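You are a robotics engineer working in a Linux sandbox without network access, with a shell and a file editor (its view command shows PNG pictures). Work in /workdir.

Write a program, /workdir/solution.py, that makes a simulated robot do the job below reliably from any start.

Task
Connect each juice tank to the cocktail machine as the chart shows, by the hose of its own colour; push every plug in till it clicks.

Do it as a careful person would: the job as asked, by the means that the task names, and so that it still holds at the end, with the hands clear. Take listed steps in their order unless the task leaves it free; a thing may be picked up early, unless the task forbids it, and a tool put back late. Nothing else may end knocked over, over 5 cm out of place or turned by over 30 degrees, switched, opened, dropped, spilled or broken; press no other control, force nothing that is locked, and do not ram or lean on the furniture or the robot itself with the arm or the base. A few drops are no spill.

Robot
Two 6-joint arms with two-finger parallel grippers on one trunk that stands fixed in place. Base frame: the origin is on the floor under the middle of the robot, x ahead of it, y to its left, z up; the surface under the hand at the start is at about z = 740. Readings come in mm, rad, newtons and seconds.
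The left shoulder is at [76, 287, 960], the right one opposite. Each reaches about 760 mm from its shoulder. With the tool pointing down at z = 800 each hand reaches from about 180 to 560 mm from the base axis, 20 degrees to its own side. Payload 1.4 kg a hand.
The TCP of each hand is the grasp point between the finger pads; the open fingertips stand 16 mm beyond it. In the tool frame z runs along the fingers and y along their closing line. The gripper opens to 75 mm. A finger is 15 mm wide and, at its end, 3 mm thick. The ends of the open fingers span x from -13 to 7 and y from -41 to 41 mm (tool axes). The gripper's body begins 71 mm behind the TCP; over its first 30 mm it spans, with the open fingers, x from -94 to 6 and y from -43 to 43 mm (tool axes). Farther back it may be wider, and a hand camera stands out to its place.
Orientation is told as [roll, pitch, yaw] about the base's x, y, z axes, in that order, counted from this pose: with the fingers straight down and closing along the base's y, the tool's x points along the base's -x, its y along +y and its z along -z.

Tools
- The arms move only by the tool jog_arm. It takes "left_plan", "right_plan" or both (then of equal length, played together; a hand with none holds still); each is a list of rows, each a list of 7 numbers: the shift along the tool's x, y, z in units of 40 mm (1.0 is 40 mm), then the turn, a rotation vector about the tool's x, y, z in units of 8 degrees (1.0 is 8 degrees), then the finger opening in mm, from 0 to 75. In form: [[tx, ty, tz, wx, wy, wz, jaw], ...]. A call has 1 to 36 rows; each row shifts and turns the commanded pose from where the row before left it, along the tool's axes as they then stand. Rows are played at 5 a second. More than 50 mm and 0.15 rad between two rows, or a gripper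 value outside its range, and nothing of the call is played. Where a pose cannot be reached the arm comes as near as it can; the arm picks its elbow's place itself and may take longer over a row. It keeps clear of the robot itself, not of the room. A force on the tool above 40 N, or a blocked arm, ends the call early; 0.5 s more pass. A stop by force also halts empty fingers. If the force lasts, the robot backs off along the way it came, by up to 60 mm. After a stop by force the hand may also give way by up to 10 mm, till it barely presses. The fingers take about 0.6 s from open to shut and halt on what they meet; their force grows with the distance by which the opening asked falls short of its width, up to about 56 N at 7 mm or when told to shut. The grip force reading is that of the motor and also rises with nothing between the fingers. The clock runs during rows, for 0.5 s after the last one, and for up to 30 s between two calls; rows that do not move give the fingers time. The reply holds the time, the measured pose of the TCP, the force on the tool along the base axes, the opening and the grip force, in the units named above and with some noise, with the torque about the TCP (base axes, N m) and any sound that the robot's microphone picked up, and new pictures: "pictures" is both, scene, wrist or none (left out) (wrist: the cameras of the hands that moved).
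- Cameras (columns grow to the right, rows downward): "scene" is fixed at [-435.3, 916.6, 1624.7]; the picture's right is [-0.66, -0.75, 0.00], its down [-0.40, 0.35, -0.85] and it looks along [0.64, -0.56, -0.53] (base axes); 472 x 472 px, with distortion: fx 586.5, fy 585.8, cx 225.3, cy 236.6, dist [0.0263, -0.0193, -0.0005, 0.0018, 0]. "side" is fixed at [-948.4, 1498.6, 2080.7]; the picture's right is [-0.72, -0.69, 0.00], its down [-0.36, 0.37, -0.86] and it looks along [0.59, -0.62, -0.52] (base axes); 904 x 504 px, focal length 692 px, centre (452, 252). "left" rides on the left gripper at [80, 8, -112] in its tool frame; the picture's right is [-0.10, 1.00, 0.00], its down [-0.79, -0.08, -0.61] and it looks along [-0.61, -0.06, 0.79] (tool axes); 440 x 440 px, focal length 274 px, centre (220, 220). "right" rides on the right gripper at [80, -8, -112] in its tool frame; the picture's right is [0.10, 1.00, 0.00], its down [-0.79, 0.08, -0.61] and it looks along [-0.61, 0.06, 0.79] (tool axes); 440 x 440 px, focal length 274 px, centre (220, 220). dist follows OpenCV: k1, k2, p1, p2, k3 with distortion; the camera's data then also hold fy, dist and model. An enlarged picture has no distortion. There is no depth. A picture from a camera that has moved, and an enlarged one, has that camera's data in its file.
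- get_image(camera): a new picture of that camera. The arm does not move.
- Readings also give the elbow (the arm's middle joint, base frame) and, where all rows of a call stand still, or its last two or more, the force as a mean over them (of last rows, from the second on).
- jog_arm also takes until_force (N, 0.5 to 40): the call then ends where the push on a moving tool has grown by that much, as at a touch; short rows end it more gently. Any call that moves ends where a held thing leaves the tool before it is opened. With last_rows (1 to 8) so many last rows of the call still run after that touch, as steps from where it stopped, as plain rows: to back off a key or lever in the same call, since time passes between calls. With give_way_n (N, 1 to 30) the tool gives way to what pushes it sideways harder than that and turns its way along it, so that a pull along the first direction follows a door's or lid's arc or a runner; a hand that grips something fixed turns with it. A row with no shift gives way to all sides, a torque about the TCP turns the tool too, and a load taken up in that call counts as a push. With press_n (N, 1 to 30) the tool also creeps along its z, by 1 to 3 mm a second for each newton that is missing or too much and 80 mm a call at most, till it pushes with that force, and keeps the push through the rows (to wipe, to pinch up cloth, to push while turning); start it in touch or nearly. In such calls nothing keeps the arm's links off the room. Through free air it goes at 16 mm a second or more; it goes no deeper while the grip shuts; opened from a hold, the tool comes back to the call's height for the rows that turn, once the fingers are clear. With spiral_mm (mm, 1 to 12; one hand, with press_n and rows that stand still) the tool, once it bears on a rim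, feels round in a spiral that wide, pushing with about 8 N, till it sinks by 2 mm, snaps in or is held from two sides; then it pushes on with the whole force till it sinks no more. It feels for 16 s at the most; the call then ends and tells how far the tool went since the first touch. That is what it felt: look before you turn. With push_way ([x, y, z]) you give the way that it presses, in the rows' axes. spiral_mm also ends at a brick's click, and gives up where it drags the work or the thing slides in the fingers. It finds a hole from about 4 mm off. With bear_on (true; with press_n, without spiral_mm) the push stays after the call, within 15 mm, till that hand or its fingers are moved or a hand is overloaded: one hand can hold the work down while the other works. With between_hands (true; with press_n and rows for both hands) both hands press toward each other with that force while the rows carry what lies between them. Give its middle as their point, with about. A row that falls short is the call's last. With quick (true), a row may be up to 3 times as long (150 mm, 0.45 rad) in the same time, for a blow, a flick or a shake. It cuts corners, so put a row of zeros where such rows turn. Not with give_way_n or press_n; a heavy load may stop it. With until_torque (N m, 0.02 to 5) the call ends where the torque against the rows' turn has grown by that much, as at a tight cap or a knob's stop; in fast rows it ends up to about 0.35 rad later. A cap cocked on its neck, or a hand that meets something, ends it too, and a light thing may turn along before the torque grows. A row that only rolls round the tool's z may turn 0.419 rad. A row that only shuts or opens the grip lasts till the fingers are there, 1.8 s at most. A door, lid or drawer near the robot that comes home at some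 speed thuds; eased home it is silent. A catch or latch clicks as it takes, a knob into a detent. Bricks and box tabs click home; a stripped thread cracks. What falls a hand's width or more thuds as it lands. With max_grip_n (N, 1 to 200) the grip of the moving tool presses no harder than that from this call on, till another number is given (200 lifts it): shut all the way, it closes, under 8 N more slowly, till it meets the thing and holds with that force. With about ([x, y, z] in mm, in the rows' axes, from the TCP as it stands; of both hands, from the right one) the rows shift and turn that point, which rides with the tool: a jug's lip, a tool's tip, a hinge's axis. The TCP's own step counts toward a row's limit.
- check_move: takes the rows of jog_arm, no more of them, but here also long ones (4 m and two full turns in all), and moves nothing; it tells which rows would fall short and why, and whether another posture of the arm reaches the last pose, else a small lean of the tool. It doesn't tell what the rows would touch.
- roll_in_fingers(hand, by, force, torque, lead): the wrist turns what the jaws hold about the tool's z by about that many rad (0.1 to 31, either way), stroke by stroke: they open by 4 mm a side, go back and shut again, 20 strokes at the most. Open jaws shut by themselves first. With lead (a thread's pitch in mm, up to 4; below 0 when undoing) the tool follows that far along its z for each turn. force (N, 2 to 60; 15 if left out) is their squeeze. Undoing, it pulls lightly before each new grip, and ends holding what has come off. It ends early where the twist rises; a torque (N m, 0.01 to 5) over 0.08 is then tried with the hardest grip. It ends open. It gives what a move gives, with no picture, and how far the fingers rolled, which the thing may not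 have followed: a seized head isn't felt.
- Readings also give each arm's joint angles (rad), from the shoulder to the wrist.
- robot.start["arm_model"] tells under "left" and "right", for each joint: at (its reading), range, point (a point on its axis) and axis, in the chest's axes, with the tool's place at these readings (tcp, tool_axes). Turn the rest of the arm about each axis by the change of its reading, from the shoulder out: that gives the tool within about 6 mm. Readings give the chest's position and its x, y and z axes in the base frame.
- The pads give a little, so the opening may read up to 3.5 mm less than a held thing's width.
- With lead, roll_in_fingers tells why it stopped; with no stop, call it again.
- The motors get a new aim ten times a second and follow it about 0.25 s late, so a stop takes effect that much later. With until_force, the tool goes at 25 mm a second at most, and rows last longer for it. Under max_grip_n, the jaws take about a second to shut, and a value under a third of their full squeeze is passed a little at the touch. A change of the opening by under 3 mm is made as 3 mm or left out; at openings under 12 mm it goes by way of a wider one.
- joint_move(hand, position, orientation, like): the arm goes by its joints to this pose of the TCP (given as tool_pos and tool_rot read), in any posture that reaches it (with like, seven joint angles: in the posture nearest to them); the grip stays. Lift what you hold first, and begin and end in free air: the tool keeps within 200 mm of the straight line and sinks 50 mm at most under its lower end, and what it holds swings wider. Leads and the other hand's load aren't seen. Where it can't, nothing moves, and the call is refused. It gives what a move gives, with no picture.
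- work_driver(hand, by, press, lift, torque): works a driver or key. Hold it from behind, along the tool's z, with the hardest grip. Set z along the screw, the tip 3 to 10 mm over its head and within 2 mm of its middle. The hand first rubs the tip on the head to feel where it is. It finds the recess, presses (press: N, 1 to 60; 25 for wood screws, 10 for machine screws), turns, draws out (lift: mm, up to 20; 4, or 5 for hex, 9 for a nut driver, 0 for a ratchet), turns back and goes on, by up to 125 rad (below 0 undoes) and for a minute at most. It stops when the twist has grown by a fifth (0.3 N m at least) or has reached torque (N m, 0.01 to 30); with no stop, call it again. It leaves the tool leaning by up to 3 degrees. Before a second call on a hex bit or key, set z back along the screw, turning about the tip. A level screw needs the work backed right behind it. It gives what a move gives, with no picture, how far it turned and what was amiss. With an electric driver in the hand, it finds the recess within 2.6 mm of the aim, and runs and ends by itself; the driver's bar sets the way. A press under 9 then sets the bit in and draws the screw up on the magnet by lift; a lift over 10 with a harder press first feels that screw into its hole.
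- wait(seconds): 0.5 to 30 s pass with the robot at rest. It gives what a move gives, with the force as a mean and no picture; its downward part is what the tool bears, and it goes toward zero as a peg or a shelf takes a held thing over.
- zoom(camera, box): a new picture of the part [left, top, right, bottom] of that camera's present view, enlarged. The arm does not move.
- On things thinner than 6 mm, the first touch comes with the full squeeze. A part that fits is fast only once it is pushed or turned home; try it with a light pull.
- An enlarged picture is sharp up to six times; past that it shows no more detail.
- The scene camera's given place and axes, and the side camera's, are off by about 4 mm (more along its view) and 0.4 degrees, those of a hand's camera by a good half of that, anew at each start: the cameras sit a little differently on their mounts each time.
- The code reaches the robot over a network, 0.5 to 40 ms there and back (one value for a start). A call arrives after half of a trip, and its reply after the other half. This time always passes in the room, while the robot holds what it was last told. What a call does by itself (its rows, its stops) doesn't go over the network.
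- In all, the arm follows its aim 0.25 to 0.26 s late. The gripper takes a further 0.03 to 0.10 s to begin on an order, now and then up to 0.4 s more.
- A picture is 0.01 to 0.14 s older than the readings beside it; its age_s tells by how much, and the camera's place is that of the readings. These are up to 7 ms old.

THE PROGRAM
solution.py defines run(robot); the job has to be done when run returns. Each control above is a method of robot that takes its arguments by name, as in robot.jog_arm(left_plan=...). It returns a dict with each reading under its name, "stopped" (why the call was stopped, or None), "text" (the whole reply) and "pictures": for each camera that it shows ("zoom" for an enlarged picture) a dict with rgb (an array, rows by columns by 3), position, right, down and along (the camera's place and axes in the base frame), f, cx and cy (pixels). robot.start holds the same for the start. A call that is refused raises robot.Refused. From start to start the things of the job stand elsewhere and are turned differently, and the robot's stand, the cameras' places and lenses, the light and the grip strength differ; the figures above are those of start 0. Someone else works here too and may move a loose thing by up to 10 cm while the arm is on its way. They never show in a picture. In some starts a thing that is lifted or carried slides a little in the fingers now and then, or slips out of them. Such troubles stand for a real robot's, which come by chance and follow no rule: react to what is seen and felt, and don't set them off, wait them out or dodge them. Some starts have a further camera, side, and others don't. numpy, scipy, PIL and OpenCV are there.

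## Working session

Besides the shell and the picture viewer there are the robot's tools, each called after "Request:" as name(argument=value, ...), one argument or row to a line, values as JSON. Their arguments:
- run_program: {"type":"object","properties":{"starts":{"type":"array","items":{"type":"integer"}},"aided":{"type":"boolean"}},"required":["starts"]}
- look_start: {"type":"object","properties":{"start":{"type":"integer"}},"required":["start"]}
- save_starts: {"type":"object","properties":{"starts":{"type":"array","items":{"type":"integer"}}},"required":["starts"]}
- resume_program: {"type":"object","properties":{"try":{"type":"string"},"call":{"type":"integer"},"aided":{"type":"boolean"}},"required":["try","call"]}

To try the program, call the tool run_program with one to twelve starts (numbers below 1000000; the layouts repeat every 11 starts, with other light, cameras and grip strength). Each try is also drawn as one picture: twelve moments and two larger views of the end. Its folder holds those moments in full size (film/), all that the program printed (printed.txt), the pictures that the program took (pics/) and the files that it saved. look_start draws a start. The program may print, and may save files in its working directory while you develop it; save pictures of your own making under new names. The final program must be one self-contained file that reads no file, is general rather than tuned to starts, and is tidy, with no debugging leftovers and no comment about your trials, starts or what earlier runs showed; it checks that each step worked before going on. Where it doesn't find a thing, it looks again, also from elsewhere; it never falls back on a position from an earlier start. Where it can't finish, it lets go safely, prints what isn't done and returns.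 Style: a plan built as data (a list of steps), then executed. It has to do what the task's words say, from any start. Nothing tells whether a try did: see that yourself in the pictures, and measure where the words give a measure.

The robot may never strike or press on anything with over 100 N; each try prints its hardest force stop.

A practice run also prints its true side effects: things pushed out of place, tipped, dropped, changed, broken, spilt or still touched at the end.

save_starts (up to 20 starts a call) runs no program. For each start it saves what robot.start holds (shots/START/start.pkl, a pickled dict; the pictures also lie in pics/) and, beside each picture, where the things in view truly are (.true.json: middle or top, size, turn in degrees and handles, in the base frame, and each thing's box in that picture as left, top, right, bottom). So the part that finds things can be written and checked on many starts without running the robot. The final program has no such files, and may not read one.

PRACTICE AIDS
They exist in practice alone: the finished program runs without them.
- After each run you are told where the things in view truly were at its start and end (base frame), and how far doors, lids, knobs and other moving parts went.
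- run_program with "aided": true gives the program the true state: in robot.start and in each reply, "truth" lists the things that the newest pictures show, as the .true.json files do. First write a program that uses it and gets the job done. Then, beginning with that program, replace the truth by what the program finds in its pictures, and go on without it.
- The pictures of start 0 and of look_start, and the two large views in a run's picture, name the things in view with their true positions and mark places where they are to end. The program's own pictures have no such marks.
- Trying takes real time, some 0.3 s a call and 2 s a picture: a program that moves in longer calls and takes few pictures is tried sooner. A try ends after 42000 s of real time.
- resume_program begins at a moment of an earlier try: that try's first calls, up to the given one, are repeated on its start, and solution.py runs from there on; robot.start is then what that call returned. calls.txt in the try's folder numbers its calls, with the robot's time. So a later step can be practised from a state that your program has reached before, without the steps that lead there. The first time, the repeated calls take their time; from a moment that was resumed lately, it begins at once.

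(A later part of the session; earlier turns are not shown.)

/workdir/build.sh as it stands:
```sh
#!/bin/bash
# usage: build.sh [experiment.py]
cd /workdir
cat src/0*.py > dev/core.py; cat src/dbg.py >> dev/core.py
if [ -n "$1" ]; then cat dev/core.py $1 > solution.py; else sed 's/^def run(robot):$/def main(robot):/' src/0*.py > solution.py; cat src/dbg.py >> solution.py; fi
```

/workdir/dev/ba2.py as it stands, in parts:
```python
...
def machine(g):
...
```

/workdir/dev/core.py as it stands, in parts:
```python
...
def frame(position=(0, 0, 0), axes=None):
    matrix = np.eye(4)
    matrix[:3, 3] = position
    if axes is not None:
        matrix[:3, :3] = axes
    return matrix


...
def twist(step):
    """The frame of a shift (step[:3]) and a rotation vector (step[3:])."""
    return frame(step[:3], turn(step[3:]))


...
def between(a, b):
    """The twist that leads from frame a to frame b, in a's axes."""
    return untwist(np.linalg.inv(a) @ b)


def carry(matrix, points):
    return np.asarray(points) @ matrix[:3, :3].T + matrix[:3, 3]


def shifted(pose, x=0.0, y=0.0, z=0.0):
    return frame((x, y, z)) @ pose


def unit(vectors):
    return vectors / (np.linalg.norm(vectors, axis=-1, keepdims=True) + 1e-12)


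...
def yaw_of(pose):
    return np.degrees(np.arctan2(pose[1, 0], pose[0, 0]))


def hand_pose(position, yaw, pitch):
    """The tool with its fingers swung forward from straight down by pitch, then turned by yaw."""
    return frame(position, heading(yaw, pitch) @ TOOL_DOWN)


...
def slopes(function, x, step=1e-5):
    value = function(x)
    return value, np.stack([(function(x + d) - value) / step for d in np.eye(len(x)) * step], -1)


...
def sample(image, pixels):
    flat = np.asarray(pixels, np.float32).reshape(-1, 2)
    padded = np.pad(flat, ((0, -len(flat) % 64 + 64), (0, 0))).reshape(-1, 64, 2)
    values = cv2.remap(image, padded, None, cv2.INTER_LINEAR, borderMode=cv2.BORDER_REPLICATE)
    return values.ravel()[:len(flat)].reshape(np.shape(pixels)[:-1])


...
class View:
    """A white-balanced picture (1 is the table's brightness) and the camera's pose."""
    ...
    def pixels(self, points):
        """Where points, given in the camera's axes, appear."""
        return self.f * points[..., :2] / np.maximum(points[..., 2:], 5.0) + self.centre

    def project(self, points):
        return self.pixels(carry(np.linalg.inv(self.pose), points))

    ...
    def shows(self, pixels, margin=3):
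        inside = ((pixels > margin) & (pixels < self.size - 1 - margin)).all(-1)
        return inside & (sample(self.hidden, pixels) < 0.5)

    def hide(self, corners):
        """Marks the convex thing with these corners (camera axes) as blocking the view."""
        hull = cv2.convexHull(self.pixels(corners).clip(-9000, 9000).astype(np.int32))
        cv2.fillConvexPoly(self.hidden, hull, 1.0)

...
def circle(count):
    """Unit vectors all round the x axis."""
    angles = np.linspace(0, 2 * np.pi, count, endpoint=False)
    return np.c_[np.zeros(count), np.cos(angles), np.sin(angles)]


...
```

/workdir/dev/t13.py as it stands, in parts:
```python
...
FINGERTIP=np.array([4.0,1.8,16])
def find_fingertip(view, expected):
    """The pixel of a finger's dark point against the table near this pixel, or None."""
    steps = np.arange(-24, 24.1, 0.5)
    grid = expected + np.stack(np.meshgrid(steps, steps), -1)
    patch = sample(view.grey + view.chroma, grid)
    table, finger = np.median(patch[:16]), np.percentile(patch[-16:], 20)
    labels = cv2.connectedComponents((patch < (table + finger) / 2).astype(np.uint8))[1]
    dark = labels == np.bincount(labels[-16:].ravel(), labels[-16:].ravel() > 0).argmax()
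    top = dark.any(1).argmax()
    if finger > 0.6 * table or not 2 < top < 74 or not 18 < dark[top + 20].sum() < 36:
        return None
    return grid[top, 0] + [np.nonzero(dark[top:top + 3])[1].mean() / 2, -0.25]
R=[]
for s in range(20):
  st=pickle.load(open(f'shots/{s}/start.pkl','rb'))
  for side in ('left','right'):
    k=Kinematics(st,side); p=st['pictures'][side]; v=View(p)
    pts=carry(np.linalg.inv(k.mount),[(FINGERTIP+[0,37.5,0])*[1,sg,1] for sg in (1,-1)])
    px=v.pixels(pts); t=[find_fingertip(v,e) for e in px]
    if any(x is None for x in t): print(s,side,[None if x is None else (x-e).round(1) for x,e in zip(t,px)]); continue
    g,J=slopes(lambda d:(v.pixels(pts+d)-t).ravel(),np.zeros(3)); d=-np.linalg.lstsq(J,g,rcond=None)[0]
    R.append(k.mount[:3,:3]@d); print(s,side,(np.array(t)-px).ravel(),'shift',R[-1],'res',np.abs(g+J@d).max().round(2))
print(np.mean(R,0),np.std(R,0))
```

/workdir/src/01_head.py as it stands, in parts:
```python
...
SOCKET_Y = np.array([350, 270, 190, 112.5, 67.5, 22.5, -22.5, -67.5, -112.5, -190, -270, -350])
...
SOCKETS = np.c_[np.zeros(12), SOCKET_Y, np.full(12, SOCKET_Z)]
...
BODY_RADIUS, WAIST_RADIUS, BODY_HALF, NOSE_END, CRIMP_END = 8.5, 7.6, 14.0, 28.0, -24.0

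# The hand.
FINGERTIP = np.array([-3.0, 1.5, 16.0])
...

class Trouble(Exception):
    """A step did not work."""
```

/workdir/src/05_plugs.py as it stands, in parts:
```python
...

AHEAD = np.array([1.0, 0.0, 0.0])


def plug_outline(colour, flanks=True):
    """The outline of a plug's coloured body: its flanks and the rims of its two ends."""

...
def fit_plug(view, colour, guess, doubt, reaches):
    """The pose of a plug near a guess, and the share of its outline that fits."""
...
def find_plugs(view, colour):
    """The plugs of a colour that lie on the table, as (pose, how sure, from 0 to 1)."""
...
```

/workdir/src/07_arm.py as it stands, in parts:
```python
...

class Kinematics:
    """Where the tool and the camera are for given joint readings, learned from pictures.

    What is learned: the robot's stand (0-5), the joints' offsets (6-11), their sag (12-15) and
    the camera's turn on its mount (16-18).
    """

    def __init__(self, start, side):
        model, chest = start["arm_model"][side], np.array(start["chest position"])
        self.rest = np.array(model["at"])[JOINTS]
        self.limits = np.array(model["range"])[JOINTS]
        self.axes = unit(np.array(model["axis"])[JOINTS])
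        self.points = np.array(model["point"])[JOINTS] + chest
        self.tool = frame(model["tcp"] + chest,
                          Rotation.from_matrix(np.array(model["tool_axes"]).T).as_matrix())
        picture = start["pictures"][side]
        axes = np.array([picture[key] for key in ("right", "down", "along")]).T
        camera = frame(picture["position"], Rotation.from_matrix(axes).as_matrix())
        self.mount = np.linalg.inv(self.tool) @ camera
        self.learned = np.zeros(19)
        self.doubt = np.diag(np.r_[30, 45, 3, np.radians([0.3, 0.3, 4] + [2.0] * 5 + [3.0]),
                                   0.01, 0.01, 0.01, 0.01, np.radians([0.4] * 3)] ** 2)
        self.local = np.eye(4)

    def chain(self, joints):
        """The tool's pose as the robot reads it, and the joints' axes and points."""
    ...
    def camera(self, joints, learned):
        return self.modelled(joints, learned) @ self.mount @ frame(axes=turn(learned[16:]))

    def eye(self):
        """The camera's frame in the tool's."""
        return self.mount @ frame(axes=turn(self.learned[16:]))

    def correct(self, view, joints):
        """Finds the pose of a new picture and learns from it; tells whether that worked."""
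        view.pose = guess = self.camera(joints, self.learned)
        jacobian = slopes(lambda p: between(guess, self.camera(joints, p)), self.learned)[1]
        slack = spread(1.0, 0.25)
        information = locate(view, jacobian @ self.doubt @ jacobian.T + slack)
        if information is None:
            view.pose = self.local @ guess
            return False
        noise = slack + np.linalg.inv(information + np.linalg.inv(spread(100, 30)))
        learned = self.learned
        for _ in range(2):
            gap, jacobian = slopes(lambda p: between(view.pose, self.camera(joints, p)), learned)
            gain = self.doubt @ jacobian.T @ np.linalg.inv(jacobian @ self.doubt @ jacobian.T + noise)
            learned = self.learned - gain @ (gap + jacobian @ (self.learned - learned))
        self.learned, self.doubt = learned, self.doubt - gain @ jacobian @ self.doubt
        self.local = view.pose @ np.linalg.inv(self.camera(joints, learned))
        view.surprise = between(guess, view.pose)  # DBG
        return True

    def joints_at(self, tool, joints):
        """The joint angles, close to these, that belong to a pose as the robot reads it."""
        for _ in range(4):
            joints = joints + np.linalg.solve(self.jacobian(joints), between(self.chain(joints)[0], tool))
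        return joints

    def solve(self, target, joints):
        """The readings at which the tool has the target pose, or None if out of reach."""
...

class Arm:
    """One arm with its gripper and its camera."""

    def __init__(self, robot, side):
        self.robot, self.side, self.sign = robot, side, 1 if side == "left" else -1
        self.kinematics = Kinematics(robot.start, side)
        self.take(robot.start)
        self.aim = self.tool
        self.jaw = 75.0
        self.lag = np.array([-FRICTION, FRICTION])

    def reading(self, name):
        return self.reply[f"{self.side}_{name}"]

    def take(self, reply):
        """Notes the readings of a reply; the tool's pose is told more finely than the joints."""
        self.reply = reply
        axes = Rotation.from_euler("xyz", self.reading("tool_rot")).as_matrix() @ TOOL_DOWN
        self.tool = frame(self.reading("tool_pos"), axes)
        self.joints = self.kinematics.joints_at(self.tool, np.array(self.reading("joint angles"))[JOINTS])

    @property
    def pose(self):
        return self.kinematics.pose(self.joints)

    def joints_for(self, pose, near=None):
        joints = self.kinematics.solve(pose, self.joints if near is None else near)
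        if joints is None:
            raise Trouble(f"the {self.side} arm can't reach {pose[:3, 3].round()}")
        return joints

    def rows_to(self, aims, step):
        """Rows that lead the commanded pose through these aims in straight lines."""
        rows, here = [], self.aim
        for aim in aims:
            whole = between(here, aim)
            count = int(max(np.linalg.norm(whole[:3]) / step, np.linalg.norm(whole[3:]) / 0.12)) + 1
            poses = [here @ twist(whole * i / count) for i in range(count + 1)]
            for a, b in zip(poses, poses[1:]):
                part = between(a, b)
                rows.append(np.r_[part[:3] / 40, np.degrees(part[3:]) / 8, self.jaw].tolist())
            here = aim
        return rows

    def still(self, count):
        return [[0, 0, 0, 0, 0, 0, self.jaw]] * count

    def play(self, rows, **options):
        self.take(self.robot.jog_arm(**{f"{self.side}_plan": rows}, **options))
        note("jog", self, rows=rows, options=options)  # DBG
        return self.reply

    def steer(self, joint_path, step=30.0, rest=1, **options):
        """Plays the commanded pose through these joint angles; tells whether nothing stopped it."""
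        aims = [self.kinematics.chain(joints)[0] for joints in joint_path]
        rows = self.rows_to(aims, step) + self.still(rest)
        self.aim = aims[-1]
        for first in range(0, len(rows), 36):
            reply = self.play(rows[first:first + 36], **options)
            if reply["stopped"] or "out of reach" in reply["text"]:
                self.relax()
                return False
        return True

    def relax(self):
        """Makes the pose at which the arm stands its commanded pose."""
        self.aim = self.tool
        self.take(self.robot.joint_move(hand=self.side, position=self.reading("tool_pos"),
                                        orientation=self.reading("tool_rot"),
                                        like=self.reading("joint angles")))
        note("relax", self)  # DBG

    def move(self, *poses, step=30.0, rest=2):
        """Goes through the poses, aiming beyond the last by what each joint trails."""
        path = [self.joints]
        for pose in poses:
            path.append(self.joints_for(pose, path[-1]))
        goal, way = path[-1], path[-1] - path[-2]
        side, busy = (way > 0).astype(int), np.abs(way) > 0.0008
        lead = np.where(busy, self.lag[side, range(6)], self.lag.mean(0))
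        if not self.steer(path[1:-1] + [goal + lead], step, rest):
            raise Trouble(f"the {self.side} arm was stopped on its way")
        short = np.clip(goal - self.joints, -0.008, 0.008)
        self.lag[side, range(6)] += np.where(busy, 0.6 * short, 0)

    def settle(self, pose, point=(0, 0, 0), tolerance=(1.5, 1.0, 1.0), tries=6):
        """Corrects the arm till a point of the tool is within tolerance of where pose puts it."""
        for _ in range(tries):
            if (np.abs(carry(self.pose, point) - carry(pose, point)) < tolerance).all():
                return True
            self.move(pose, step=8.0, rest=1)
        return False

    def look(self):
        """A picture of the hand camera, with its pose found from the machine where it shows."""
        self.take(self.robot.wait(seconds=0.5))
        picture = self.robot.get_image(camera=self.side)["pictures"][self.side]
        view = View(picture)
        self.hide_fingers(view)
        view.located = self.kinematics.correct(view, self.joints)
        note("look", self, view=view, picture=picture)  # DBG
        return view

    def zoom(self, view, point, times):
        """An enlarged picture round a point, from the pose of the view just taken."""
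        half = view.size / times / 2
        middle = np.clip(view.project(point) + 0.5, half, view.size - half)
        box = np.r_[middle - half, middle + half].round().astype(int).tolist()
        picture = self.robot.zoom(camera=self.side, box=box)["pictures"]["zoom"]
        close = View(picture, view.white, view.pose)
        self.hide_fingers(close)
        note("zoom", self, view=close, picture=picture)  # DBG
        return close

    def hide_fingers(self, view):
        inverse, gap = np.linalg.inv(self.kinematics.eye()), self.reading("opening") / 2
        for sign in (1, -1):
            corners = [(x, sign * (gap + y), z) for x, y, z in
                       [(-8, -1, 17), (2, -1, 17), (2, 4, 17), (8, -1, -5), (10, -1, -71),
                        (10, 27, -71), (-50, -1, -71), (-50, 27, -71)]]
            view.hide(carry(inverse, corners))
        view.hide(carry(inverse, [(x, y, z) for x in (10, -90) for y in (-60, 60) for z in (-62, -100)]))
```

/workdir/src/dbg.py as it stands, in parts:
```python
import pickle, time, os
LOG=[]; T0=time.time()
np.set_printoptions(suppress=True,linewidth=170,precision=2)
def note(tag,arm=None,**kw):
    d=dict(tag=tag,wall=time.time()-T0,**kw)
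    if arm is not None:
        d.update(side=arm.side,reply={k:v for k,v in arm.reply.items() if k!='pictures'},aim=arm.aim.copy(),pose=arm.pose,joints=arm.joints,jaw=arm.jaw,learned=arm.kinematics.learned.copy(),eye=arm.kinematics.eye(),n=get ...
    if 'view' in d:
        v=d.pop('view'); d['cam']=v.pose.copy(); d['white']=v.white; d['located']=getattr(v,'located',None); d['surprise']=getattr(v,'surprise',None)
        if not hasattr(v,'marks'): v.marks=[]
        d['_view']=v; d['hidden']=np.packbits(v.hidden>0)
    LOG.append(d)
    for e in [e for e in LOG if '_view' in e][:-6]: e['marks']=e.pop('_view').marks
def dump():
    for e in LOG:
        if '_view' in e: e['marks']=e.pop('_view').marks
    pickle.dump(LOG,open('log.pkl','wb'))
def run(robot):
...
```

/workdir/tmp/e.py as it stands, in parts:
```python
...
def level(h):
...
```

```bash
cd /workdir && python3 - <<'EOF'
s=open('src/01_head.py').read()
i=s.index('# The hand.'); j=s.index('class Trouble')
s=s[:i]+'''# The hand, in the tool's frame.
FINGERTIP = np.array([6.0, 2.6, 16.0])  # the corner nearest the table; y counts from the pad
HAND_CORNERS = np.array([(x, sign * y, z) for sign in (1, -1) for x, y, z in
                         [(-13, 18, 16), (-94, 43, -71), (-94, 60, -101), (6, 60, -71)]])
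PITCH = 46.0  # tilt of the fingers at which the hand clears the tanks and its camera the table
TOOL_DOWN = np.diag([-1.0, 1.0, -1.0])

# The arm's six moving joints.
JOINTS = [0, 1, 3, 4, 5, 6]
FRICTION = np.array([0.010, 0.013, 0.018, 0.019, 0.015, 0.012])  # rad by which each one trails
STIFFNESS = np.array([80, 80, 80, 10, 10, 10]) * 1000.0  # N mm per rad
MOST_LEAD = 0.46  # rad; a joint that trails much more than this counts as blocked


'''+s[j:]
open('src/01_head.py','w').write(s)

s=open('src/07_arm.py').read()
i=s.index('class Arm:')
k=s[:i]
k=k.replace('''        self.mount = np.linalg.inv(self.tool) @ camera
''','''        self.mount = self.given_mount = np.linalg.inv(self.tool) @ camera
        self.mount_errors = []
''')
k=k.replace('''    def correct(self, view, joints):''','''    def check_mount(self, view, opening):
        """Learns where the camera sits, if a picture shows both fingertips against the table."""
        tips = (FINGERTIP + [0, opening / 2, 0]) * [[1, 1, 1], [1, -1, 1]]
        tips = carry(np.linalg.inv(self.given_mount), tips)
        seen = [find_fingertip(view, pixel) for pixel in view.pixels(tips)]
        if any(pixel is None for pixel in seen):
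            return
        gaps, jacobian = slopes(lambda shift: (view.pixels(tips - shift) - seen).ravel(), np.zeros(3))
        error = -np.linalg.lstsq(jacobian, gaps, rcond=None)[0]
        if np.abs(gaps + jacobian @ error).max() < 0.6:
            self.mount_errors.append(error)
            self.mount = self.given_mount @ frame(np.median(self.mount_errors, axis=0))

    def correct(self, view, joints):''')
k=k.replace('''class Kinematics:''','''def find_fingertip(view, expected):
    """The pixel of a finger's dark point against the table, near the expected one, or None."""
    steps = np.arange(-24, 24.1, 0.5)
    grid = expected + np.stack(np.meshgrid(steps, steps), -1)
    patch = sample(view.grey + view.chroma, grid)
    table, finger = np.median(patch[:16]), np.percentile(patch[-16:], 20)
    labels = cv2.connectedComponents((patch < (table + finger) / 2).astype(np.uint8))[1]
    foot = labels[-16:].ravel()
    dark = labels == np.bincount(foot, foot > 0).argmax()
    top = dark.any(1).argmax()
    if finger > 0.6 * table or not 2 < top < 74 or not 18 < dark[top + 20].sum() < 36:
        return None
    return grid[top, 0] + [np.nonzero(dark[top:top + 3])[1].mean() / 2, -0.25]


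def clears_machine(pose):
    """Whether the hand is clear of the machine and the tanks in this pose."""
    x, y, z = carry(pose, HAND_CORNERS).T
    return ((x < -2) | (z > np.where(np.abs(y) < 140, 90, 175))).all()


class Kinematics:''')
arm='''class Arm:
    """One arm with its gripper and its camera."""

    def __init__(self, robot, side):
        self.robot, self.side, self.sign = robot, side, 1 if side == "left" else -1
        self.kinematics = Kinematics(robot.start, side)
        self.take(robot.start)
        self.aim = self.tool  # the commanded pose, in the robot's own terms
        self.lead = np.zeros(6)  # by how much each joint is commanded beyond its goal
        self.jaw = 75.0

    def reading(self, name):
        return self.reply[f"{self.side}_{name}"]

    def take(self, reply):
        """Notes the readings of a reply; the tool's pose is told more finely than the joints."""
        self.reply = reply
        axes = Rotation.from_euler("xyz", self.reading("tool_rot")).as_matrix() @ TOOL_DOWN
        self.tool = frame(self.reading("tool_pos"), axes)
        rough = np.array(self.reading("joint angles"))[JOINTS]
        self.joints = self.kinematics.joints_at(self.tool, rough)

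    @property
    def pose(self):
        return self.kinematics.pose(self.joints)

    @property
    def force(self):
        """The force on the tool."""
        return np.array(self.reply.get(f"{self.side}_mean force", self.reading("contact_force")))

    def joints_for(self, pose, near=None):
        joints = self.kinematics.solve(pose, self.joints if near is None else near)
        if joints is None:
            raise Trouble(f"the {self.side} arm can't reach {pose[:3, 3].round()}")
        return joints

    def path_through(self, poses):
        path = [self.joints]
        for pose in poses:
            path.append(self.joints_for(pose, path[-1]))
        return path

    def rows_for(self, path, step):
        """Rows that lead the commanded pose through these joint angles in straight lines."""
        rows, here = [], self.aim
        for joints, stride in zip(path, np.broadcast_to(step, len(path))):
            aim = self.kinematics.chain(joints)[0]
            whole = between(here, aim)
            count = int(max(np.linalg.norm(whole[:3]), 330 * np.linalg.norm(whole[3:])) / stride) + 1
            poses = [here @ twist(whole * i / count) for i in range(count + 1)]
            for part in map(between, poses, poses[1:]):
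                rows.append([*part[:3] / 40, *np.degrees(part[3:]) / 8, self.jaw])
            here = aim
        return np.array(rows).tolist()

    def still(self, count):
        return [[0, 0, 0, 0, 0, 0, self.jaw]] * count

    def play(self, rows):
        self.take(self.robot.jog_arm(**{f"{self.side}_plan": rows}))
        note("jog", self, rows=rows)  # DBG

    def steer(self, path, step, rest=1):
        """Plays the commanded pose through these joint angles; tells whether nothing stopped it."""
        rows = self.rows_for(path, step) + self.still(rest)
        self.aim = self.kinematics.chain(path[-1])[0]
        self.heard = ""
        for first in range(0, len(rows), 36):
            self.play(rows[first:first + 36])
            self.heard += str(self.reply.get("heard", ""))
            if self.reply["stopped"] or "out of reach" in self.reply["text"]:
                print("   STOP", self.reply["stopped"], self.reply["text"].split("\\n")[-1])  # DBG
                self.relax()
                return False
        return True

    def relax(self):
        """Makes the pose at which the arm stands its commanded pose."""
        self.aim = self.tool
        self.take(self.robot.joint_move(hand=self.side, position=self.reading("tool_pos"),
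                                        orientation=self.reading("tool_rot"),
                                        like=self.reading("joint angles")))
        note("relax", self)  # DBG

    def reaches(self, *poses):
        """Whether the arm could go through these poses, clear of the machine and of itself."""
        try:
            rows = self.rows_for(self.path_through(poses)[1:], 150)
        except Trouble:
            return False
        return all(map(clears_machine, poses)) and "every row is in reach" in \\
            self.robot.check_move(**{f"{self.side}_plan": rows})["text"]

    def move(self, *poses, step=30.0):
        """Goes through the poses, aiming beyond each by what the joints trail."""
        path = np.array(self.path_through(poses))
        leads = FRICTION * np.clip(np.diff(path, axis=0) / 0.005, -1, 1)
        self.lead = leads[-1]
        if not self.steer(path[1:] + leads, step, 2):
            raise Trouble(f"the {self.side} arm was stopped on its way")

    def glide(self, pose, run_up, point, tolerance):
        """Brings a point of the tool exactly to its place in a pose.

        The joints stick in small steps, but a longer stroke ends alike each time: so the stroke
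        from run_up away is repeated, each time aimed off by what the last one missed.
        """
        _, far, goal = self.path_through([shifted(pose, *run_up), pose])
        slack = FRICTION * np.sign(goal - far)
        self.lead = slack.copy()
        for gain in (0.9, 0.7, 0.6, 0.6, 0.5, 0.5):
            if not self.steer([far - slack, far + self.lead, goal + self.lead], [20, 20, 5]):
                raise Trouble(f"the {self.side} arm was stopped near its goal")
            miss = carry(self.pose, point) - carry(pose, point)
            note("miss", miss=miss)  # DBG
            if (np.abs(miss) < tolerance).all() or np.linalg.norm(miss) > 15:
                break
            self.lead += self.joints_for(shifted(pose, *-gain * miss), goal) - goal
        if (np.abs(miss) > 2.5 * np.array(tolerance)).any():
            raise Trouble(f"the {self.side} hand is held off its goal by {miss.round()} mm")

    def go_on(self, pose, step):
        """Continues the last stroke to this pose."""
        if not self.steer([self.joints_for(pose) + self.lead], step):
            raise Trouble(f"the {self.side} arm was stopped at {self.pose[:3, 3].round()}")

    def push(self, pose, point, force, step=25.0, most=MOST_LEAD):
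        """In this pose, presses a point of the tool on with a force, by loading each soft joint."""
        own = pose[:3, :3].T @ force
        torques = self.kinematics.jacobian(self.joints).T @ np.r_[own, np.cross(point, own)]
        goal, load = self.joints_for(pose) + self.lead, torques / STIFFNESS
        while np.abs(goal + load - self.joints).max() > most and np.abs(load).max() > 0.01:
            load *= 0.99
        return self.steer([goal + load], step, 3)

    def set_jaw(self, width):
        self.jaw = float(width)
        self.play(self.still(3))

    def look(self, hidden=()):
        """A picture of the hand camera, with its pose found from the machine where it shows.

        Plugs with the frames in hidden may stand between the camera and the machine.
        """
        self.take(self.robot.wait(seconds=0.5))
        picture = self.robot.get_image(camera=self.side)["pictures"][self.side]
        view = View(picture)
        if self.jaw > 70 and self.pose[2, 2] < -0.95:
            self.kinematics.check_mount(view, self.reading("opening"))
        self.hide_fingers(view)
        fingers, inverse = view.hidden.copy(), np.linalg.inv(self.pose @ self.kinematics.eye())
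        for plug in hidden:
            view.hide(carry(inverse @ plug, PLUG_HULL))
        view.located = self.kinematics.correct(view, self.joints)
        note("look", self, view=view, picture=picture)  # DBG
        view.hidden = fingers
        return view

    def zoom(self, view, point, times):
        """An enlarged picture round a point, from the pose of the view just taken."""
        half = view.size / times / 2
        middle = np.clip(view.project(point) + 0.5, half, view.size - half)
        box = np.r_[middle - half, middle + half].round().astype(int).tolist()
        picture = self.robot.zoom(camera=self.side, box=box)["pictures"]["zoom"]
        close = View(picture, view.white, view.pose)
        self.hide_fingers(close)
        note("zoom", self, view=close, picture=picture)  # DBG
        return close

    def hide_fingers(self, view):
        inverse, gap = np.linalg.inv(self.kinematics.eye()), self.reading("opening") / 2
        for sign in (1, -1):
            corners = [(x, sign * (gap + y), z) for x, y, z in
                       [(-12, -0.3, 16), (7, 0.5, 16.5), (7, 4.5, 16.5), (10, -0.3, -5),
                        (10, -0.3, -71), (10, 27, -71), (-50, -0.3, -71), (-50, 27, -71)]]
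            view.hide(carry(inverse, corners))
        view.hide(carry(inverse, [(x, y, z) for x in (10, -90) for y in (-60, 60)
                                  for z in (-62, -100)]))


'''
open('src/07_arm.py','w').write(k+arm)
s=open('src/05_plugs.py').read()
s=s.replace('''AHEAD = np.array([1.0, 0.0, 0.0])
''','''AHEAD = np.array([1.0, 0.0, 0.0])
NOSE = NOSE_END * AHEAD
PLUG_HULL = np.vstack([along * AHEAD + radius * circle(12) for along, radius in
                       [(BODY_HALF, 9.7), (-BODY_HALF, 9.7), (-40, 5)]])
''')
open('src/05_plugs.py','w').write(s)
EOF
cat > src/08_job.py <<'EOF'
# ---------------------------------------------------------------- the job

# Poses of the left hand as (position, yaw, pitch); the right hand's are their mirror images.
PARKED = ((-150, 340, 240), 0, 20)
LEARNING_POSES = [((-130, 150, 210), 0, 42), ((-150, 120, 170), 0, 0), ((-110, 300, 150), -10, 25),
                  ((-120, 200, 100), -30, 45), ((-140, 330, 140), 0, 0), ((-160, 230, 180), 0, 0)]
CARRY_HEIGHT = 75.0
PUSHES = [(8, 0, 0), (14, 0, -1), (20, 0, -2), (26, 0, -3)]  # N, rising till the plug clicks
SEEKING = [(0, 0), (0, 1.3), (1.6, 0.5), (-1.6, 0.5), (0, -1.5)]  # mm off the socket, y and z


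def seated(socket, gap=0.0):
    """The frame of a plug that is in this socket, or this far from being home."""
    return frame(SOCKETS[socket] - (BODY_HALF + gap) * AHEAD)


def grasp_pose(plug, pitch=PITCH):
    """The hand behind a lying plug, with the fingertips beside it and just off the table."""
    pose = hand_pose((0, 0, 0), yaw_of(plug), pitch)
    behind = 11.0 * np.sin(np.radians(pitch)) / np.sin(np.radians(PITCH))
    x, y, z = carry(plug, -behind * AHEAD)
    return shifted(pose, x, y, max(z - 8.0, 1.0) - carry(pose, FINGERTIP)[2])


def upright(held):
    """A held plug's frame, rolled about its axis so that the fingers close level."""
    x = held[:3, 0]
    y = unit([0, 1, 0] - x * x[1])
    return frame(held[:3, 3], np.c_[x, y, np.cross(x, y)])


class Job:
    def __init__(self, robot):
        self.robot = robot
        self.arms = {side: Arm(robot, side) for side in ("left", "right")}
        self.active = None
        self.plugged = {}  # socket: colour
        self.last_seen = {}  # colour: y

    # -------- moving and looking

    def own_pose(self, arm, position, yaw, pitch):
        return hand_pose(np.multiply(position, (1, arm.sign, 1)), arm.sign * yaw, pitch)

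    def park(self, arm):
        self.rise(arm)
        arm.jaw = 75.0
        arm.move(self.own_pose(arm, *PARKED))

    def rise(self, arm, height=110.0):
        """Draws an empty hand up, along its fingers at first."""
        pose = arm.pose
        if pose[2, 3] < height - 15:
            back = shifted(pose, *(pose[:3, 2] * [-15, -15, -40]))
            up = shifted(back, z=height - back[2, 3])
            straight = shifted(pose, z=height - pose[2, 3])
            arm.move(*([back, up] if arm.reaches(back, up) else [straight]), step=20)

    def use(self, side):
        """The arm of this side; the other one makes room."""
        arm = self.arms[side]
        for other in self.arms.values():
            if other is not arm and self.active in (None, other):
                self.park(other)
        self.active = arm
        return arm

    def look(self, arm, held=None):
        plugs = [seated(socket) for socket in self.plugged]
        return arm.look(plugs if held is None else plugs + [arm.pose @ held])

    def learn(self, side):
        """Lets an arm learn where it stands, from several views of the machine."""
        arm, found = self.use(side), 0
        for count, pose in enumerate(2 * LEARNING_POSES, 1):
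            arm.move(shifted(self.own_pose(arm, *pose), x=-15 * (count > len(LEARNING_POSES))))
            found += self.look(arm).located
            if found >= 5 and len(arm.kinematics.mount_errors) >= 2:
                break
        print("learned", side, count, found, np.round(arm.kinematics.mount_errors, 1).tolist())  # DBG
        if found < 3:
            raise Trouble(f"the {side} camera doesn't find the machine")

    def survey(self, colour, side, near, wanted):
        """The loose plugs of a colour, looked for from one place after another."""
        plugs = []
        for back, aside in [(0, 0), (0, -130), (0, 130), (60, 0), (60, -260), (60, 260)]:
            y = np.clip(near + aside, -480, 480)
            arm = self.use(side if abs(y) < 60 else "left" if y > 0 else "right")
            self.rise(arm)
            arm.jaw = 75.0
            arm.move(hand_pose((-115 - back, y, 160), 0, 0))
            for pose, sure in find_plugs(self.look(arm), colour):
                loose = all(np.linalg.norm(pose[:2, 3] - seated(s)[:2, 3]) > 25 or sure > 0.85
                            for s, own in self.plugged.items() if own == colour)
                known = [p for p in plugs if np.linalg.norm(p[0][:3, 3] - pose[:3, 3]) < 13]
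                if loose and all(sure > other for _, other in known):
                    plugs = [p for p in plugs if not any(p is k for k in known)] + [(pose, sure)]
            plugs = sorted(plugs, key=lambda plug: -plug[1])[:wanted]
            print("  survey", colour, round(y), [(p[:3, 3].round().tolist(), round(yaw_of(p)), round(q, 2)) for p, q in plugs])  # DBG
            if len(plugs) == wanted and plugs[-1][1] > 0.6:
                break
        if not plugs:
            raise Trouble(f"no loose {colour} plug is to be seen")
        return [pose for pose, _ in plugs]

    # -------- handling a plug

    def pick(self, arm, colour, plug, pitch=PITCH):
        """Takes a lying plug; returns its frame in the tool's."""
        arm.jaw = 27.0
        grasp = grasp_pose(plug, pitch)
        arm.move(shifted(grasp, z=100), shifted(grasp, z=45))
        view = self.look(arm)
        plug, fit = fit_plug(view, colour, plug, (3, 3, 2, 4, 6), (8, 4, 2.5, 2))
        print("  hover", plug[:3, 3], round(yaw_of(plug)), round(np.degrees(plug[2, 0])), round(fit, 2), view.located)  # DBG
        if fit < 0.45:
            raise Trouble(f"the {colour} plug isn't where it was seen")
        grasp = grasp_pose(plug, pitch)
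        arm.glide(shifted(grasp, z=22), 9 * grasp[:3, 1] + [0, 0, 18], (0, 0, 12), (2.0, 1.2, 2.0))
        arm.go_on(grasp, 6)
        show("  down", arm, between(grasp, arm.pose)[:3], arm.pose[2, 3] - grasp[2, 3])  # DBG
        if arm.force[2] > 7:
            arm.relax()
        held = np.linalg.inv(arm.pose) @ plug
        arm.set_jaw(0)
        show("  shut", arm)  # DBG
        if not 12.5 < arm.reading("opening") < 18.5:
            raise Trouble(f"the fingers didn't close on the {colour} plug")
        return held

    def measure(self, arm, colour, held):
        """The frame of the held plug in the tool's, as the camera shows it now."""
        view = self.look(arm, held)
        close = arm.zoom(view, (arm.pose @ held)[:3, 3], 3)
        plug, fit = fit_plug(close, colour, arm.pose @ held, (3, 2, 3, 6, 2), (24, 12, 6, 3))
        print("  held", between(arm.pose @ held, plug) * [1, 1, 1, 57, 57, 57], round(fit, 2), view.located, getattr(view, "surprise", np.zeros(3))[:3])  # DBG
        if fit < 0.45:
            raise Trouble(f"the {colour} plug doesn't sit well in the fingers")
        return upright(np.linalg.inv(arm.pose) @ plug)

    def insert(self, arm, colour, socket, held):
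        """Brings the held plug to a socket and pushes it in till it clicks."""
        outward = np.sign(SOCKET_Y[socket] - 300 * arm.sign)
        inward = -np.sign(SOCKET_Y[socket])

        def hand(gap, y=0.0, z=0.0):
            return shifted(seated(socket, gap), 0, y, z) @ np.linalg.inv(upright(held))

        def nose():
            return carry(arm.pose @ held, NOSE) - SOCKETS[socket]

        for y, z in SEEKING:
            arm.move(hand(36, 38 * inward, 28), step=20)
            held = self.measure(arm, colour, held)
            point = carry(held, NOSE)
            arm.move(hand(34, 7 * outward, 24), hand(34, 7 * outward), step=15)
            self.look(arm, held)
            arm.glide(hand(18, y, z), (-16, 7 * outward, 0), point, (1.5, 0.7, 0.7))
            show("  aimed", arm, nose())  # DBG
            arm.go_on(hand(10, y, z), 3)
            show("  touch", arm, nose())  # DBG
            if np.abs(nose()[1:]).max() < 4 and self.press_home(arm, hand(1, y, z), point, nose):
                return
            arm.move(hand(32, 0, 2), step=10)
        raise Trouble(f"the {colour} plug doesn't go into its socket")

    def press_home(self, arm, home, point, nose):
        """Presses harder and harder while the nose goes in; tells whether the plug clicked."""
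        trim, clicked = np.zeros(3), False
        for force in PUSHES:
            free = arm.push(home, point, force + trim)
            clicked = "snap" in arm.heard or "click" in arm.heard
            show(f"  push {force}", arm, nose(), arm.heard)  # DBG
            if clicked or not free or nose()[0] < 4.5:
                break
            trim += 0.8 * (force + arm.force) * [0, 1, 1]
        else:
            arm.push(home, point, (36, 0, -5) + trim, step=45, most=0.7)
            clicked = "snap" in arm.heard or "click" in arm.heard
            show("  pulse", arm, nose(), arm.heard)  # DBG
        arm.steer([arm.joints], 40)
        arm.relax()
        show("  eased", arm, nose())  # DBG
        return clicked

    def let_go(self, arm):
        arm.set_jaw(28)
        self.rise(arm)

    def connect(self, colour, socket, side, outer):
        """Puts a loose plug of this colour into a socket."""
        wanted = 2 - list(self.plugged.values()).count(colour)
        plugs = self.survey(colour, side, self.last_seen.get(colour, SOCKET_Y[socket]), wanted)
        arm = self.use(side)
        way = unit(sum(plug[:3, 0] for plug in plugs))
        plugs.sort(key=lambda plug: arm.sign * np.cross(way, carry(plug, -100 * AHEAD))[2])
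        self.last_seen[colour] = plugs[0][1, 3]
        plug = plugs[-1]
        grasp = grasp_pose(plug)
        if not arm.reaches(shifted(grasp, z=100), shifted(grasp, x=-5, z=45), grasp):
            raise Trouble(f"the {colour} plug can't be taken from behind")
        held = self.pick(arm, colour, plug)
        arm.move(shifted(arm.pose, z=CARRY_HEIGHT - BODY_RADIUS), step=15)
        show("  lifted", arm)  # DBG
        self.insert(arm, colour, socket, held)
        self.plugged[socket] = colour
        self.let_go(arm)


def run(robot):
    job = Job(robot)
    job.learn("right")
    job.learn("left")
    for colour, tank, port in [("orange", 2, 6), ("yellow", 9, 4), ("red", 1, 5), ("blue", 10, 7),
                               ("green", 0, 3), ("purple", 11, 8)]:
        side = "left" if tank < 6 else "right"
        for socket in (tank, port):
            for attempt in range(2):
                print("STEP", colour, socket, "call", robot._n)
                try:
                    job.connect(colour, socket, side, socket == tank)
                    break
                except Trouble as trouble:
                    print("TROUBLE", trouble)
                    robot.get_image(camera="scene")
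                    job.let_go(job.active)
    for arm in job.arms.values():
        job.park(arm)
    print("plugged", job.plugged)
EOF
cat >> src/dbg.py <<'EOF'
def show(tag,a,*extra):
    p=a.pose; r=a.reply
    print(tag,'n%d'%a.robot._n,p[:3,3].round(1),'p%.0f'%np.degrees(np.arctan2(np.hypot(p[0,2],p[1,2]),-p[2,2])),'F',a.force.round(0),'o',a.reading('opening'),*[e.round(1) if hasattr(e,'round') else e for e in extra])
EOF
./build.sh; python3 -c "import solution"
```

```text
(no output)
```

Request:
run_program(
  starts=[5],
  aided=true,
)

```text
start 5: the program ran to its end; ended at 637 s after 505 calls; force stops 1, the hardest at 41 N; side effects: none; picture: runs/013_start5/film.png
truly, at the start (base frame, mm): green hose middle [288.0, 340.0, 744.0]; green hose plug middle [400.0, 375.0, 748.0], turned -87.0 degrees; green hose plug middle [402.0, 316.0, 748.0], turned -87.0 degrees; red hose middle [301.0, 218.0, 746.0]; red hose plug middle [413.0, 268.0, 748.0], turned -78.0 degrees; red hose plug middle [412.0, 214.0, 749.0], turned -76.0 degrees; orange hose middle [297.0, 127.0, 747.0]; orange hose plug middle [411.0, 119.0, 748.0], turned -108.0 degrees; orange hose plug middle [402.0, 73.0, 748.0], turned -105.0 degrees; yellow hose middle [260.0, -11.0, 744.0]; yellow hose plug middle [357.0, -78.0, 748.0], turned -110.0 degrees; yellow hose plug middle [377.0, -21.0, 748.0], turned -110.0 degrees; blue hose middle [298.0, -201.0, 744.0]; blue hose plug middle [403.0, -252.0, 748.0], turned -101.0 degrees; blue hose plug middle [415.0, -194.0, 748.0], turned -101.0 degrees; purple hose middle [254.0, -324.0, 744.0]
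truly, at the end (base frame, mm): green hose middle [352.0, 296.0, 755.0]; green hose plug middle [474.0, 313.0, 780.0], turned -94.0 degrees; green hose plug middle [455.0, 249.0, 749.0], turned -97.0 degrees; red hose middle [360.0, 191.0, 761.0]; red hose plug middle [471.0, 232.0, 780.0], turned -92.0 degrees; red hose plug middle [447.0, 222.0, 762.0], turned -50.0 degrees; orange hose middle [355.0, 58.0, 768.0]; orange hose plug middle [466.0, 152.0, 780.0], turned -92.0 degrees; orange hose plug middle [454.0, -59.0, 780.0], turned -94.0 degrees; yellow hose middle [289.0, -167.0, 746.0]; yellow hose plug middle [418.0, -211.0, 748.0], turned -94.0 degrees; yellow hose plug middle [375.0, -59.0, 749.0], turned -54.0 degrees; blue hose middle [298.0, -201.0, 744.0]; blue hose plug middle [403.0, -252.0, 749.0], turned -101.0 degrees; blue hose plug middle [415.0, -193.0, 748.0], turned -101.0 degrees; purple hose middle [254.0, -324.0, 744.0]
rm was stopped on its way
STEP green 0 call 383
  survey green 349 [([-32.0, 285.0, 8.0], -3, np.float64(1.0))]
  survey green 219 [([-32.0, 285.0, 8.0], -3, np.float64(1.0))]
  survey green 479 [([-32.0, 285.0, 8.0], -3, np.float64(1.0))]
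  survey green 349 [([-32.0, 285.0, 8.0], -3, np.float64(1.0))]
  survey green 89 [([-32.0, 285.0, 8.0], -3, np.float64(1.0))]
  survey green 480 [([-32.0, 285.0, 8.0], -3, np.float64(1.0))]
  hover [-32.6  285.     8.84] -3 1 0.88 True
TROUBLE the left hand is held off its goal by [0. 3. 1.] mm
STEP green 3 call 415
  survey green 285 [([-32.0, 286.0, 8.0], -3, np.float64(1.0))]
  survey green 155 [([-32.0, 286.0, 8.0], -3, np.float64(1.0))]
  survey green 415 [([-32.0, 286.0, 8.0], -3, np.float64(1.0))]
  survey green 285 [([-32.0, 286.0, 8.0], -3, np.float64(1.0))]
  survey green 25 [([-32.0, 286.0, 8.0], -3, np.float64(1.0))]
  survey green 480 [([-32.0, 286.0, 8.0], -3, np.float64(1.0))]
  hover [-32.63 285.06   9.13] -3 2 0.82 True
TROUBLE the left hand is held off its goal by [-1.  4. -1.] mm
STEP green 3 call 447
  survey green 286 [([-32.0, 285.0, 8.0], -3, np.float64(1.0))]
  survey green 156 [([-32.0, 285.0, 8.0], -3, np.float64(1.0))]
  survey green 416 [([-32.0, 285.0, 8.0], -3, np.float64(1.0))]
  survey green 286 [([-32.0, 285.0, 8.0], -3, np.float64(1.0)), ([-17.0, 286.0, 9.0], 8, np.float64(0.52))]
  survey green 26 [([-32.0, 285.0, 8.0], -3, np.float64(1.0)), ([-17.0, 286.0, 9.0], 8, np.float64(0.52))]
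  survey green 480 [([-32.0, 285.0, 8.0], -3, np.float64(1.0)), ([-17.0, 286.0, 9.0], 8, np.float64(0.52))]
  hover [-31.9  285.16   9.03] -3 2 0.82 True
TROUBLE the left hand is held off its goal by [ 1.  4. -3.] mm
STEP purple 11 call 479
  survey purple -350 [([-100.0, -363.0, 8.0], -19, np.float64(1.0)), ([-81.0, -306.0, 8.0], -19, np.float64(1.0))]
TROUBLE the purple plug can't be taken from behind
STEP purple 11 call 486
  survey purple -306 [([-81.0, -307.0, 8.0], -19, np.float64(1.0)), ([-101.0, -364.0, 8.0], -19, np.float64(1.0))]
TROUBLE the purple plug can't be taken from behind
STEP purple 8 call 492
  survey purple -307 [([-81.0, -307.0, 8.0], -19, np.float64(1.0)), ([-101.0, -364.0, 8.0], -19, np.float64(1.0))]
TROUBLE the purple plug can't be taken from behind
STEP purple 8 call 498
  survey purple -307 [([-81.0, -307.0, 8.0], -19, np.float64(1.0)), ([-100.0, -364.0, 8.0], -19, np.float64(1.0))]
TROUBLE the purple plug can't be taken from behind
plugged {2: 'orange', 6: 'orange', 1: 'red'}
```

```bash
cd /workdir; grep -v survey runs/013_start5/printed.txt | cut -c1-200 | head -150
```

```text
learned right 12 12 []
learned left 6 6 [[-1.6, -0.2, -5.5], [-1.6, -0.0, -5.9]]
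STEP orange 2 call 57
  hover [-68.32 153.94   8.46] -14 1 0.97 True
  down n70 [-77.9 156.   16.4] p45 F [-1.  2.  2.] o 27.0 [-0.9 -0.4  0.9] 0.0
  shut n71 [-77.5 155.9  16.7] p45 F [-1.  1.  2.] o 16.0
  lifted n72 [-79.1 157.9  78.6] p44 F [-0. -0. -3.] o 16.0
  held [-0.9   0.52 -0.11 -0.   -0.86  0.29] 0.65 True [1.84 0.61 1.1 ]
  aimed n82 [-40.5 189.7  48.9] p43 F [-4.  1.  1.] o 16.0 [-4.   0.5  0.4]
  touch n83 [-38.2 189.7  48.3] p42 F [-9.  2.  6.] o 16.0 [-1.7  0.4 -0.8]
  push (8, 0, 0) n84 [-35.4 191.   49.8] p41 F [-21.   3.  11.] o 16.0 [0.9 1.7 0.1] 
  eased n86 [-38.1 189.9  49.7] p41 F [-3. -0.  4.] o 16.0 [-1.9  0.4 -0.3]
  held [-0.82 -0.    0.17 -0.    0.03  0.03] 0.69 True [ 1.31 -0.25  0.86]
  aimed n95 [-40.9 189.5  50.3] p43 F [-3.  0. -0.] o 16.0 [-5.2  0.2  1.8]
  touch n96 [-36.5 190.8  49.3] p42 F [-6.  1.  3.] o 16.0 [-0.9  1.5  0.5]
  push (8, 0, 0) n97 [-27.4 191.7  50.4] p43 F [-14.   2.   4.] o 16.0 [8.3 2.6 1.8] 
  push (14, 0, -1) n98 [-25.  192.4  52. ] p43 F [-18.   0.   1.] o 16.0 [10.7  3.4  3.7] 
  push (20, 0, -2) n99 [-23.7 192.9  52.7] p43 F [-21.  -1.  -0.] o 16.0 [12.1  3.9  4.6] 
  push (26, 0, -3) n100 [-22.6 192.7  53. ] p44 F [-25.  -0.   1.] o 16.0 [13.3  3.9  5. ] 
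   STOP stopped in row 4 (left hand): the arm was blocked; the commanded pose is now the measured one stopped in row 4 (left hand): the arm was blocked; the commanded pose is now the measured one
  pulse n102 [-24.6 190.8  49.4] p43 F [ 0. -0.  1.] o 16.0 [11.2  1.5  1.2] snap
  eased n104 [-24.8 190.   49.2] p43 F [-1.  0. -0.] o 16.0 [11.   0.6  1. ]
STEP orange 6 call 107
  hover [-31.08 100.72   8.73] -10 1 0.88 True
  down n118 [-41.4 101.7  18.3] p46 F [-1.  2.  1.] o 27.2 [-1.8 -0.7 -0.8] 1.8
  shut n119 [-41.  101.2  18.7] p47 F [-1.  1.  2.] o 15.5
  lifted n120 [-41.9 103.   78.6] p46 F [-0.  1. -2.] o 15.5
  held [-0.84 -0.03 -0.27 -0.    0.19 -0.34] 0.65 True [1.73 0.38 1.39]
  aimed n131 [-40.7 -23.7  49.8] p45 F [-3.  3.  1.] o 15.5 [-3.4 -0.5 -0.2]
  touch n132 [-38.  -22.5  48.2] p45 F [-5.  5.  1.] o 15.5 [-0.7  0.6 -2. ]
  push (8, 0, 0) n133 [-24.8 -20.   51. ] p45 F [-14.   6.   4.] o 15.5 [12.4  3.5  0.9] 
  push (14, 0, -1) n134 [-22.3 -17.2  51.9] p46 F [-16.  -1.   1.] o 15.5 [15.   6.6  2. ] 
  push (20, 0, -2) n135 [-17.1 -16.6  52.1] p46 F [-20.  -0.  -1.] o 15.5 [20.3  7.4  2.6] snap
  eased n137 [-23.1 -21.6  50.4] p46 F [-3.  1.  2.] o 15.5 [14.2  1.7  0.5]
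STEP yellow 9 call 140
  hover [-110.77  -45.07    9.14] -16 1 0.91 True
TROUBLE the right hand is held off its goal by [-13.   0.  -7.] mm
STEP yellow 9 call 159
  hover [-110.49  -45.21    9.08] -16 1 0.94 True
  down n169 [-121.3  -43.9   15.8] p44 F [-0.  0.  2.] o 27.0 [ 0.3 -1.8  0.6] -0.6
  shut n170 [-121.1  -43.5   15.6] p44 F [-1.  0.  2.] o 15.5
  lifted n171 [-127.2  -47.6   73.8] p42 F [ 0. -1. -2.] o 15.5
  held [-0.27 -0.57  0.6   0.    0.1   0.06] 0.74 True [ 1.77 -0.18  1.22]
TROUBLE the right hand is held off its goal by [-12.   1. -11.] mm
STEP yellow 4 call 183
  hover [ -42.38 -176.41    9.04] -1 2 0.94 True
TROUBLE the right hand is held off its goal by [-16.  -1. -11.] mm
STEP yellow 4 call 195
  hover [ -42.55 -176.39    9.05] -1 2 0.94 True
TROUBLE the right hand is held off its goal by [-16.  -2. -11.] mm
STEP red 1 call 207
  hover [-107.29  297.9     8.64] 55 1 0.82 True
  down n219 [-108.7  287.5   18.1] p46 F [-1.  1.  2.] o 26.8 [-2.4 -4.9  0.1] 1.7
  shut n220 [-108.1  287.2   18.5] p46 F [-1.  1.  2.] o 15.5
  lifted n221 [-108.8  288.3   82.2] p46 F [ 0.  0. -2.] o 15.5
  held [-1.53 -4.6   0.31 -0.   -0.94  0.47] 0.69 True [-0.69  0.22  0.34]
  aimed n230 [-39.9 269.9  49.4] p45 F [-3.  0.  1.] o 15.5 [-4.5  0.3  0. ]
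  touch n231 [-33.9 270.1  49.4] p44 F [-6. -1.  4.] o 15.5 [ 1.5  0.5 -0.2]
  push (8, 0, 0) n232 [-24.7 270.9  51.1] p45 F [-14.   1.   3.] o 15.5 [10.8  1.3  1.7] 
  push (14, 0, -1) n233 [-22.7 271.3  52.5] p45 F [-17.   0.   1.] o 15.5 [12.8  1.8  3.3] 
  push (20, 0, -2) n234 [-20.8 271.5  53. ] p45 F [-22.  -1.   0.] o 15.5 [14.8  2.1  4. ] 
  push (26, 0, -3) n235 [-20.1 271.6  53.7] p45 F [-25.   1.   1.] o 15.5 [15.5  2.1  4.8] 
   STOP stopped in row 4 (left hand): the arm was blocked; the commanded pose is now the measured one stopped in row 4 (left hand): the arm was blocked; the commanded pose is now the measured one
  pulse n237 [-21.6 270.   49.8] p45 F [ 3. -1. -4.] o 15.8 [13.9  0.3  0.6] snap
  eased n239 [-21.7 269.6  49.7] p45 F [ 2. -0. -2.] o 16.0 [13.8 -0.2  0.5]
STEP red 5 call 242
TROUBLE the red plug can't be taken from behind
STEP red 5 call 253
TROUBLE the red plug can't be taken from behind
STEP blue 10 call 273
  hover [ -54.21 -217.48    8.93] -8 1 0.85 True
TROUBLE the right hand is held off its goal by [-17.  -1. -15.] mm
STEP blue 10 call 292
  hover [ -54.3  -217.59    9.  ] -7 1 0.94 True
TROUBLE the right hand is held off its goal by [-17.  -1. -15.] mm
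STEP blue 7 call 304
  hover [ -53.92 -217.71    8.8 ] -7 -1 0.91 True
TROUBLE the right hand is held off its goal by [-17.  -0. -15.] mm
STEP blue 7 call 316
  hover [ -54.09 -217.51    8.84] -8 1 0.91 True
TROUBLE the right hand is held off its goal by [-18.  -1. -14.] mm
STEP green 0 call 331
  hover [-94.   408.18   8.26] 7 0 0.88 True
  down n342 [-107.9  404.4   16. ] p45 F [-4.  0.  8.] o 27.0 [ 2.5 -2.1 -2. ] -0.4
  shut n344 [-107.6  405.5   16.3] p45 F [-0. -0.  1.] o 15.5
  lifted n345 [-109.1  405.8   80.5] p45 F [-0. -1. -3.] o 15.5
  held [-0.38 -1.31  1.05  0.   -1.96  0.23] 0.48 True [ 0.47  0.05 -0.25]
  aimed n353 [-46.7 349.7  48.3] p43 F [-2.  1.  1.] o 15.5 [-5.3  0.3  0.7]
  touch n354 [-41.  348.2  47.2] p42 F [-8.  1.  7.] o 15.5 [ 0.3 -1.2 -0.8]
  push (8, 0, 0) n355 [-38.4 347.9  48.3] p41 F [-19.   1.   9.] o 15.5 [ 2.8 -1.5 -0.5] 
  eased n357 [-41.  349.1  47.5] p41 F [-3.  0.  4.] o 15.5 [ 0.1 -0.4 -1.6]
  held [-0.36  0.06  0.59  0.   -2.34  0.35] 0.65 True [ 0.65 -0.29 -0.14]
  aimed n367 [-44.9 349.5  49.1] p41 F [-2.  0.  0.] o 15.5 [-4.1  0.1  1.5]
  touch n368 [-39.9 349.   48. ] p40 F [-5.  1.  3.] o 15.5 [ 0.8 -0.4 -0.1]
  push (8, 0, 0) n369 [-30.7 348.5  49.8] p40 F [-14.   1.   4.] o 15.5 [10.  -1.   2.1] 
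  push (14, 0, -1) n370 [-28.6 348.8  51.1] p41 F [-17.  -0.  -0.] o 15.5 [12.1 -0.7  3.7] 
  push (20, 0, -2) n371 [-26.6 348.9  51.8] p41 F [-21.  -0.   0.] o 15.5 [14.3 -0.6  4.7] 
  push (26, 0, -3) n372 [-25.8 348.8  51.8] p41 F [-24.  -0.   2.] o 15.5 [15.  -0.7  4.7] 
   STOP stopped in row 4 (left hand): the arm was blocked; the commanded pose is now the measured one stopped in row 4 (left hand): the arm was blocked; the commanded pose is now the measured one
  pulse n374 [-29.  348.6  48.4] p41 F [ 3. -1. -4.] o 15.5 [11.8 -0.9  0.9] 
  eased n376 [-29.1 348.9  48.3] p41 F [ 4.  0. -4.] o 15.5 [11.7 -0.6  0.8]
   STOP stopped in row 3 (left hand): the force on the tool passed its limit at 41 N (the readings are from after the stop); the commanded pose is now the measured one stopped in row 3 (left hand): th
TROUBLE the left arm was stopped on its way
STEP green 0 call 383
  hover [-32.6  285.     8.84] -3 1 0.88 True
TROUBLE the left hand is held off its goal by [0. 3. 1.] mm
STEP green 3 call 415
  hover [-32.63 285.06   9.13] -3 2 0.82 True
TROUBLE the left hand is held off its goal by [-1.  4. -1.] mm
STEP green 3 call 447
  hover [-31.9  285.16   9.03] -3 2 0.82 True
TROUBLE the left hand is held off its goal by [ 1.  4. -3.] mm
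STEP purple 11 call 479
TROUBLE the purple plug can't be taken from behind
STEP purple 11 call 486
TROUBLE the purple plug can't be taken from behind
STEP purple 8 call 492
TROUBLE the purple plug can't be taken from behind
STEP purple 8 call 498
TROUBLE the purple plug can't be taken from behind
plugged {2: 'orange', 6: 'orange', 1: 'red'}
```

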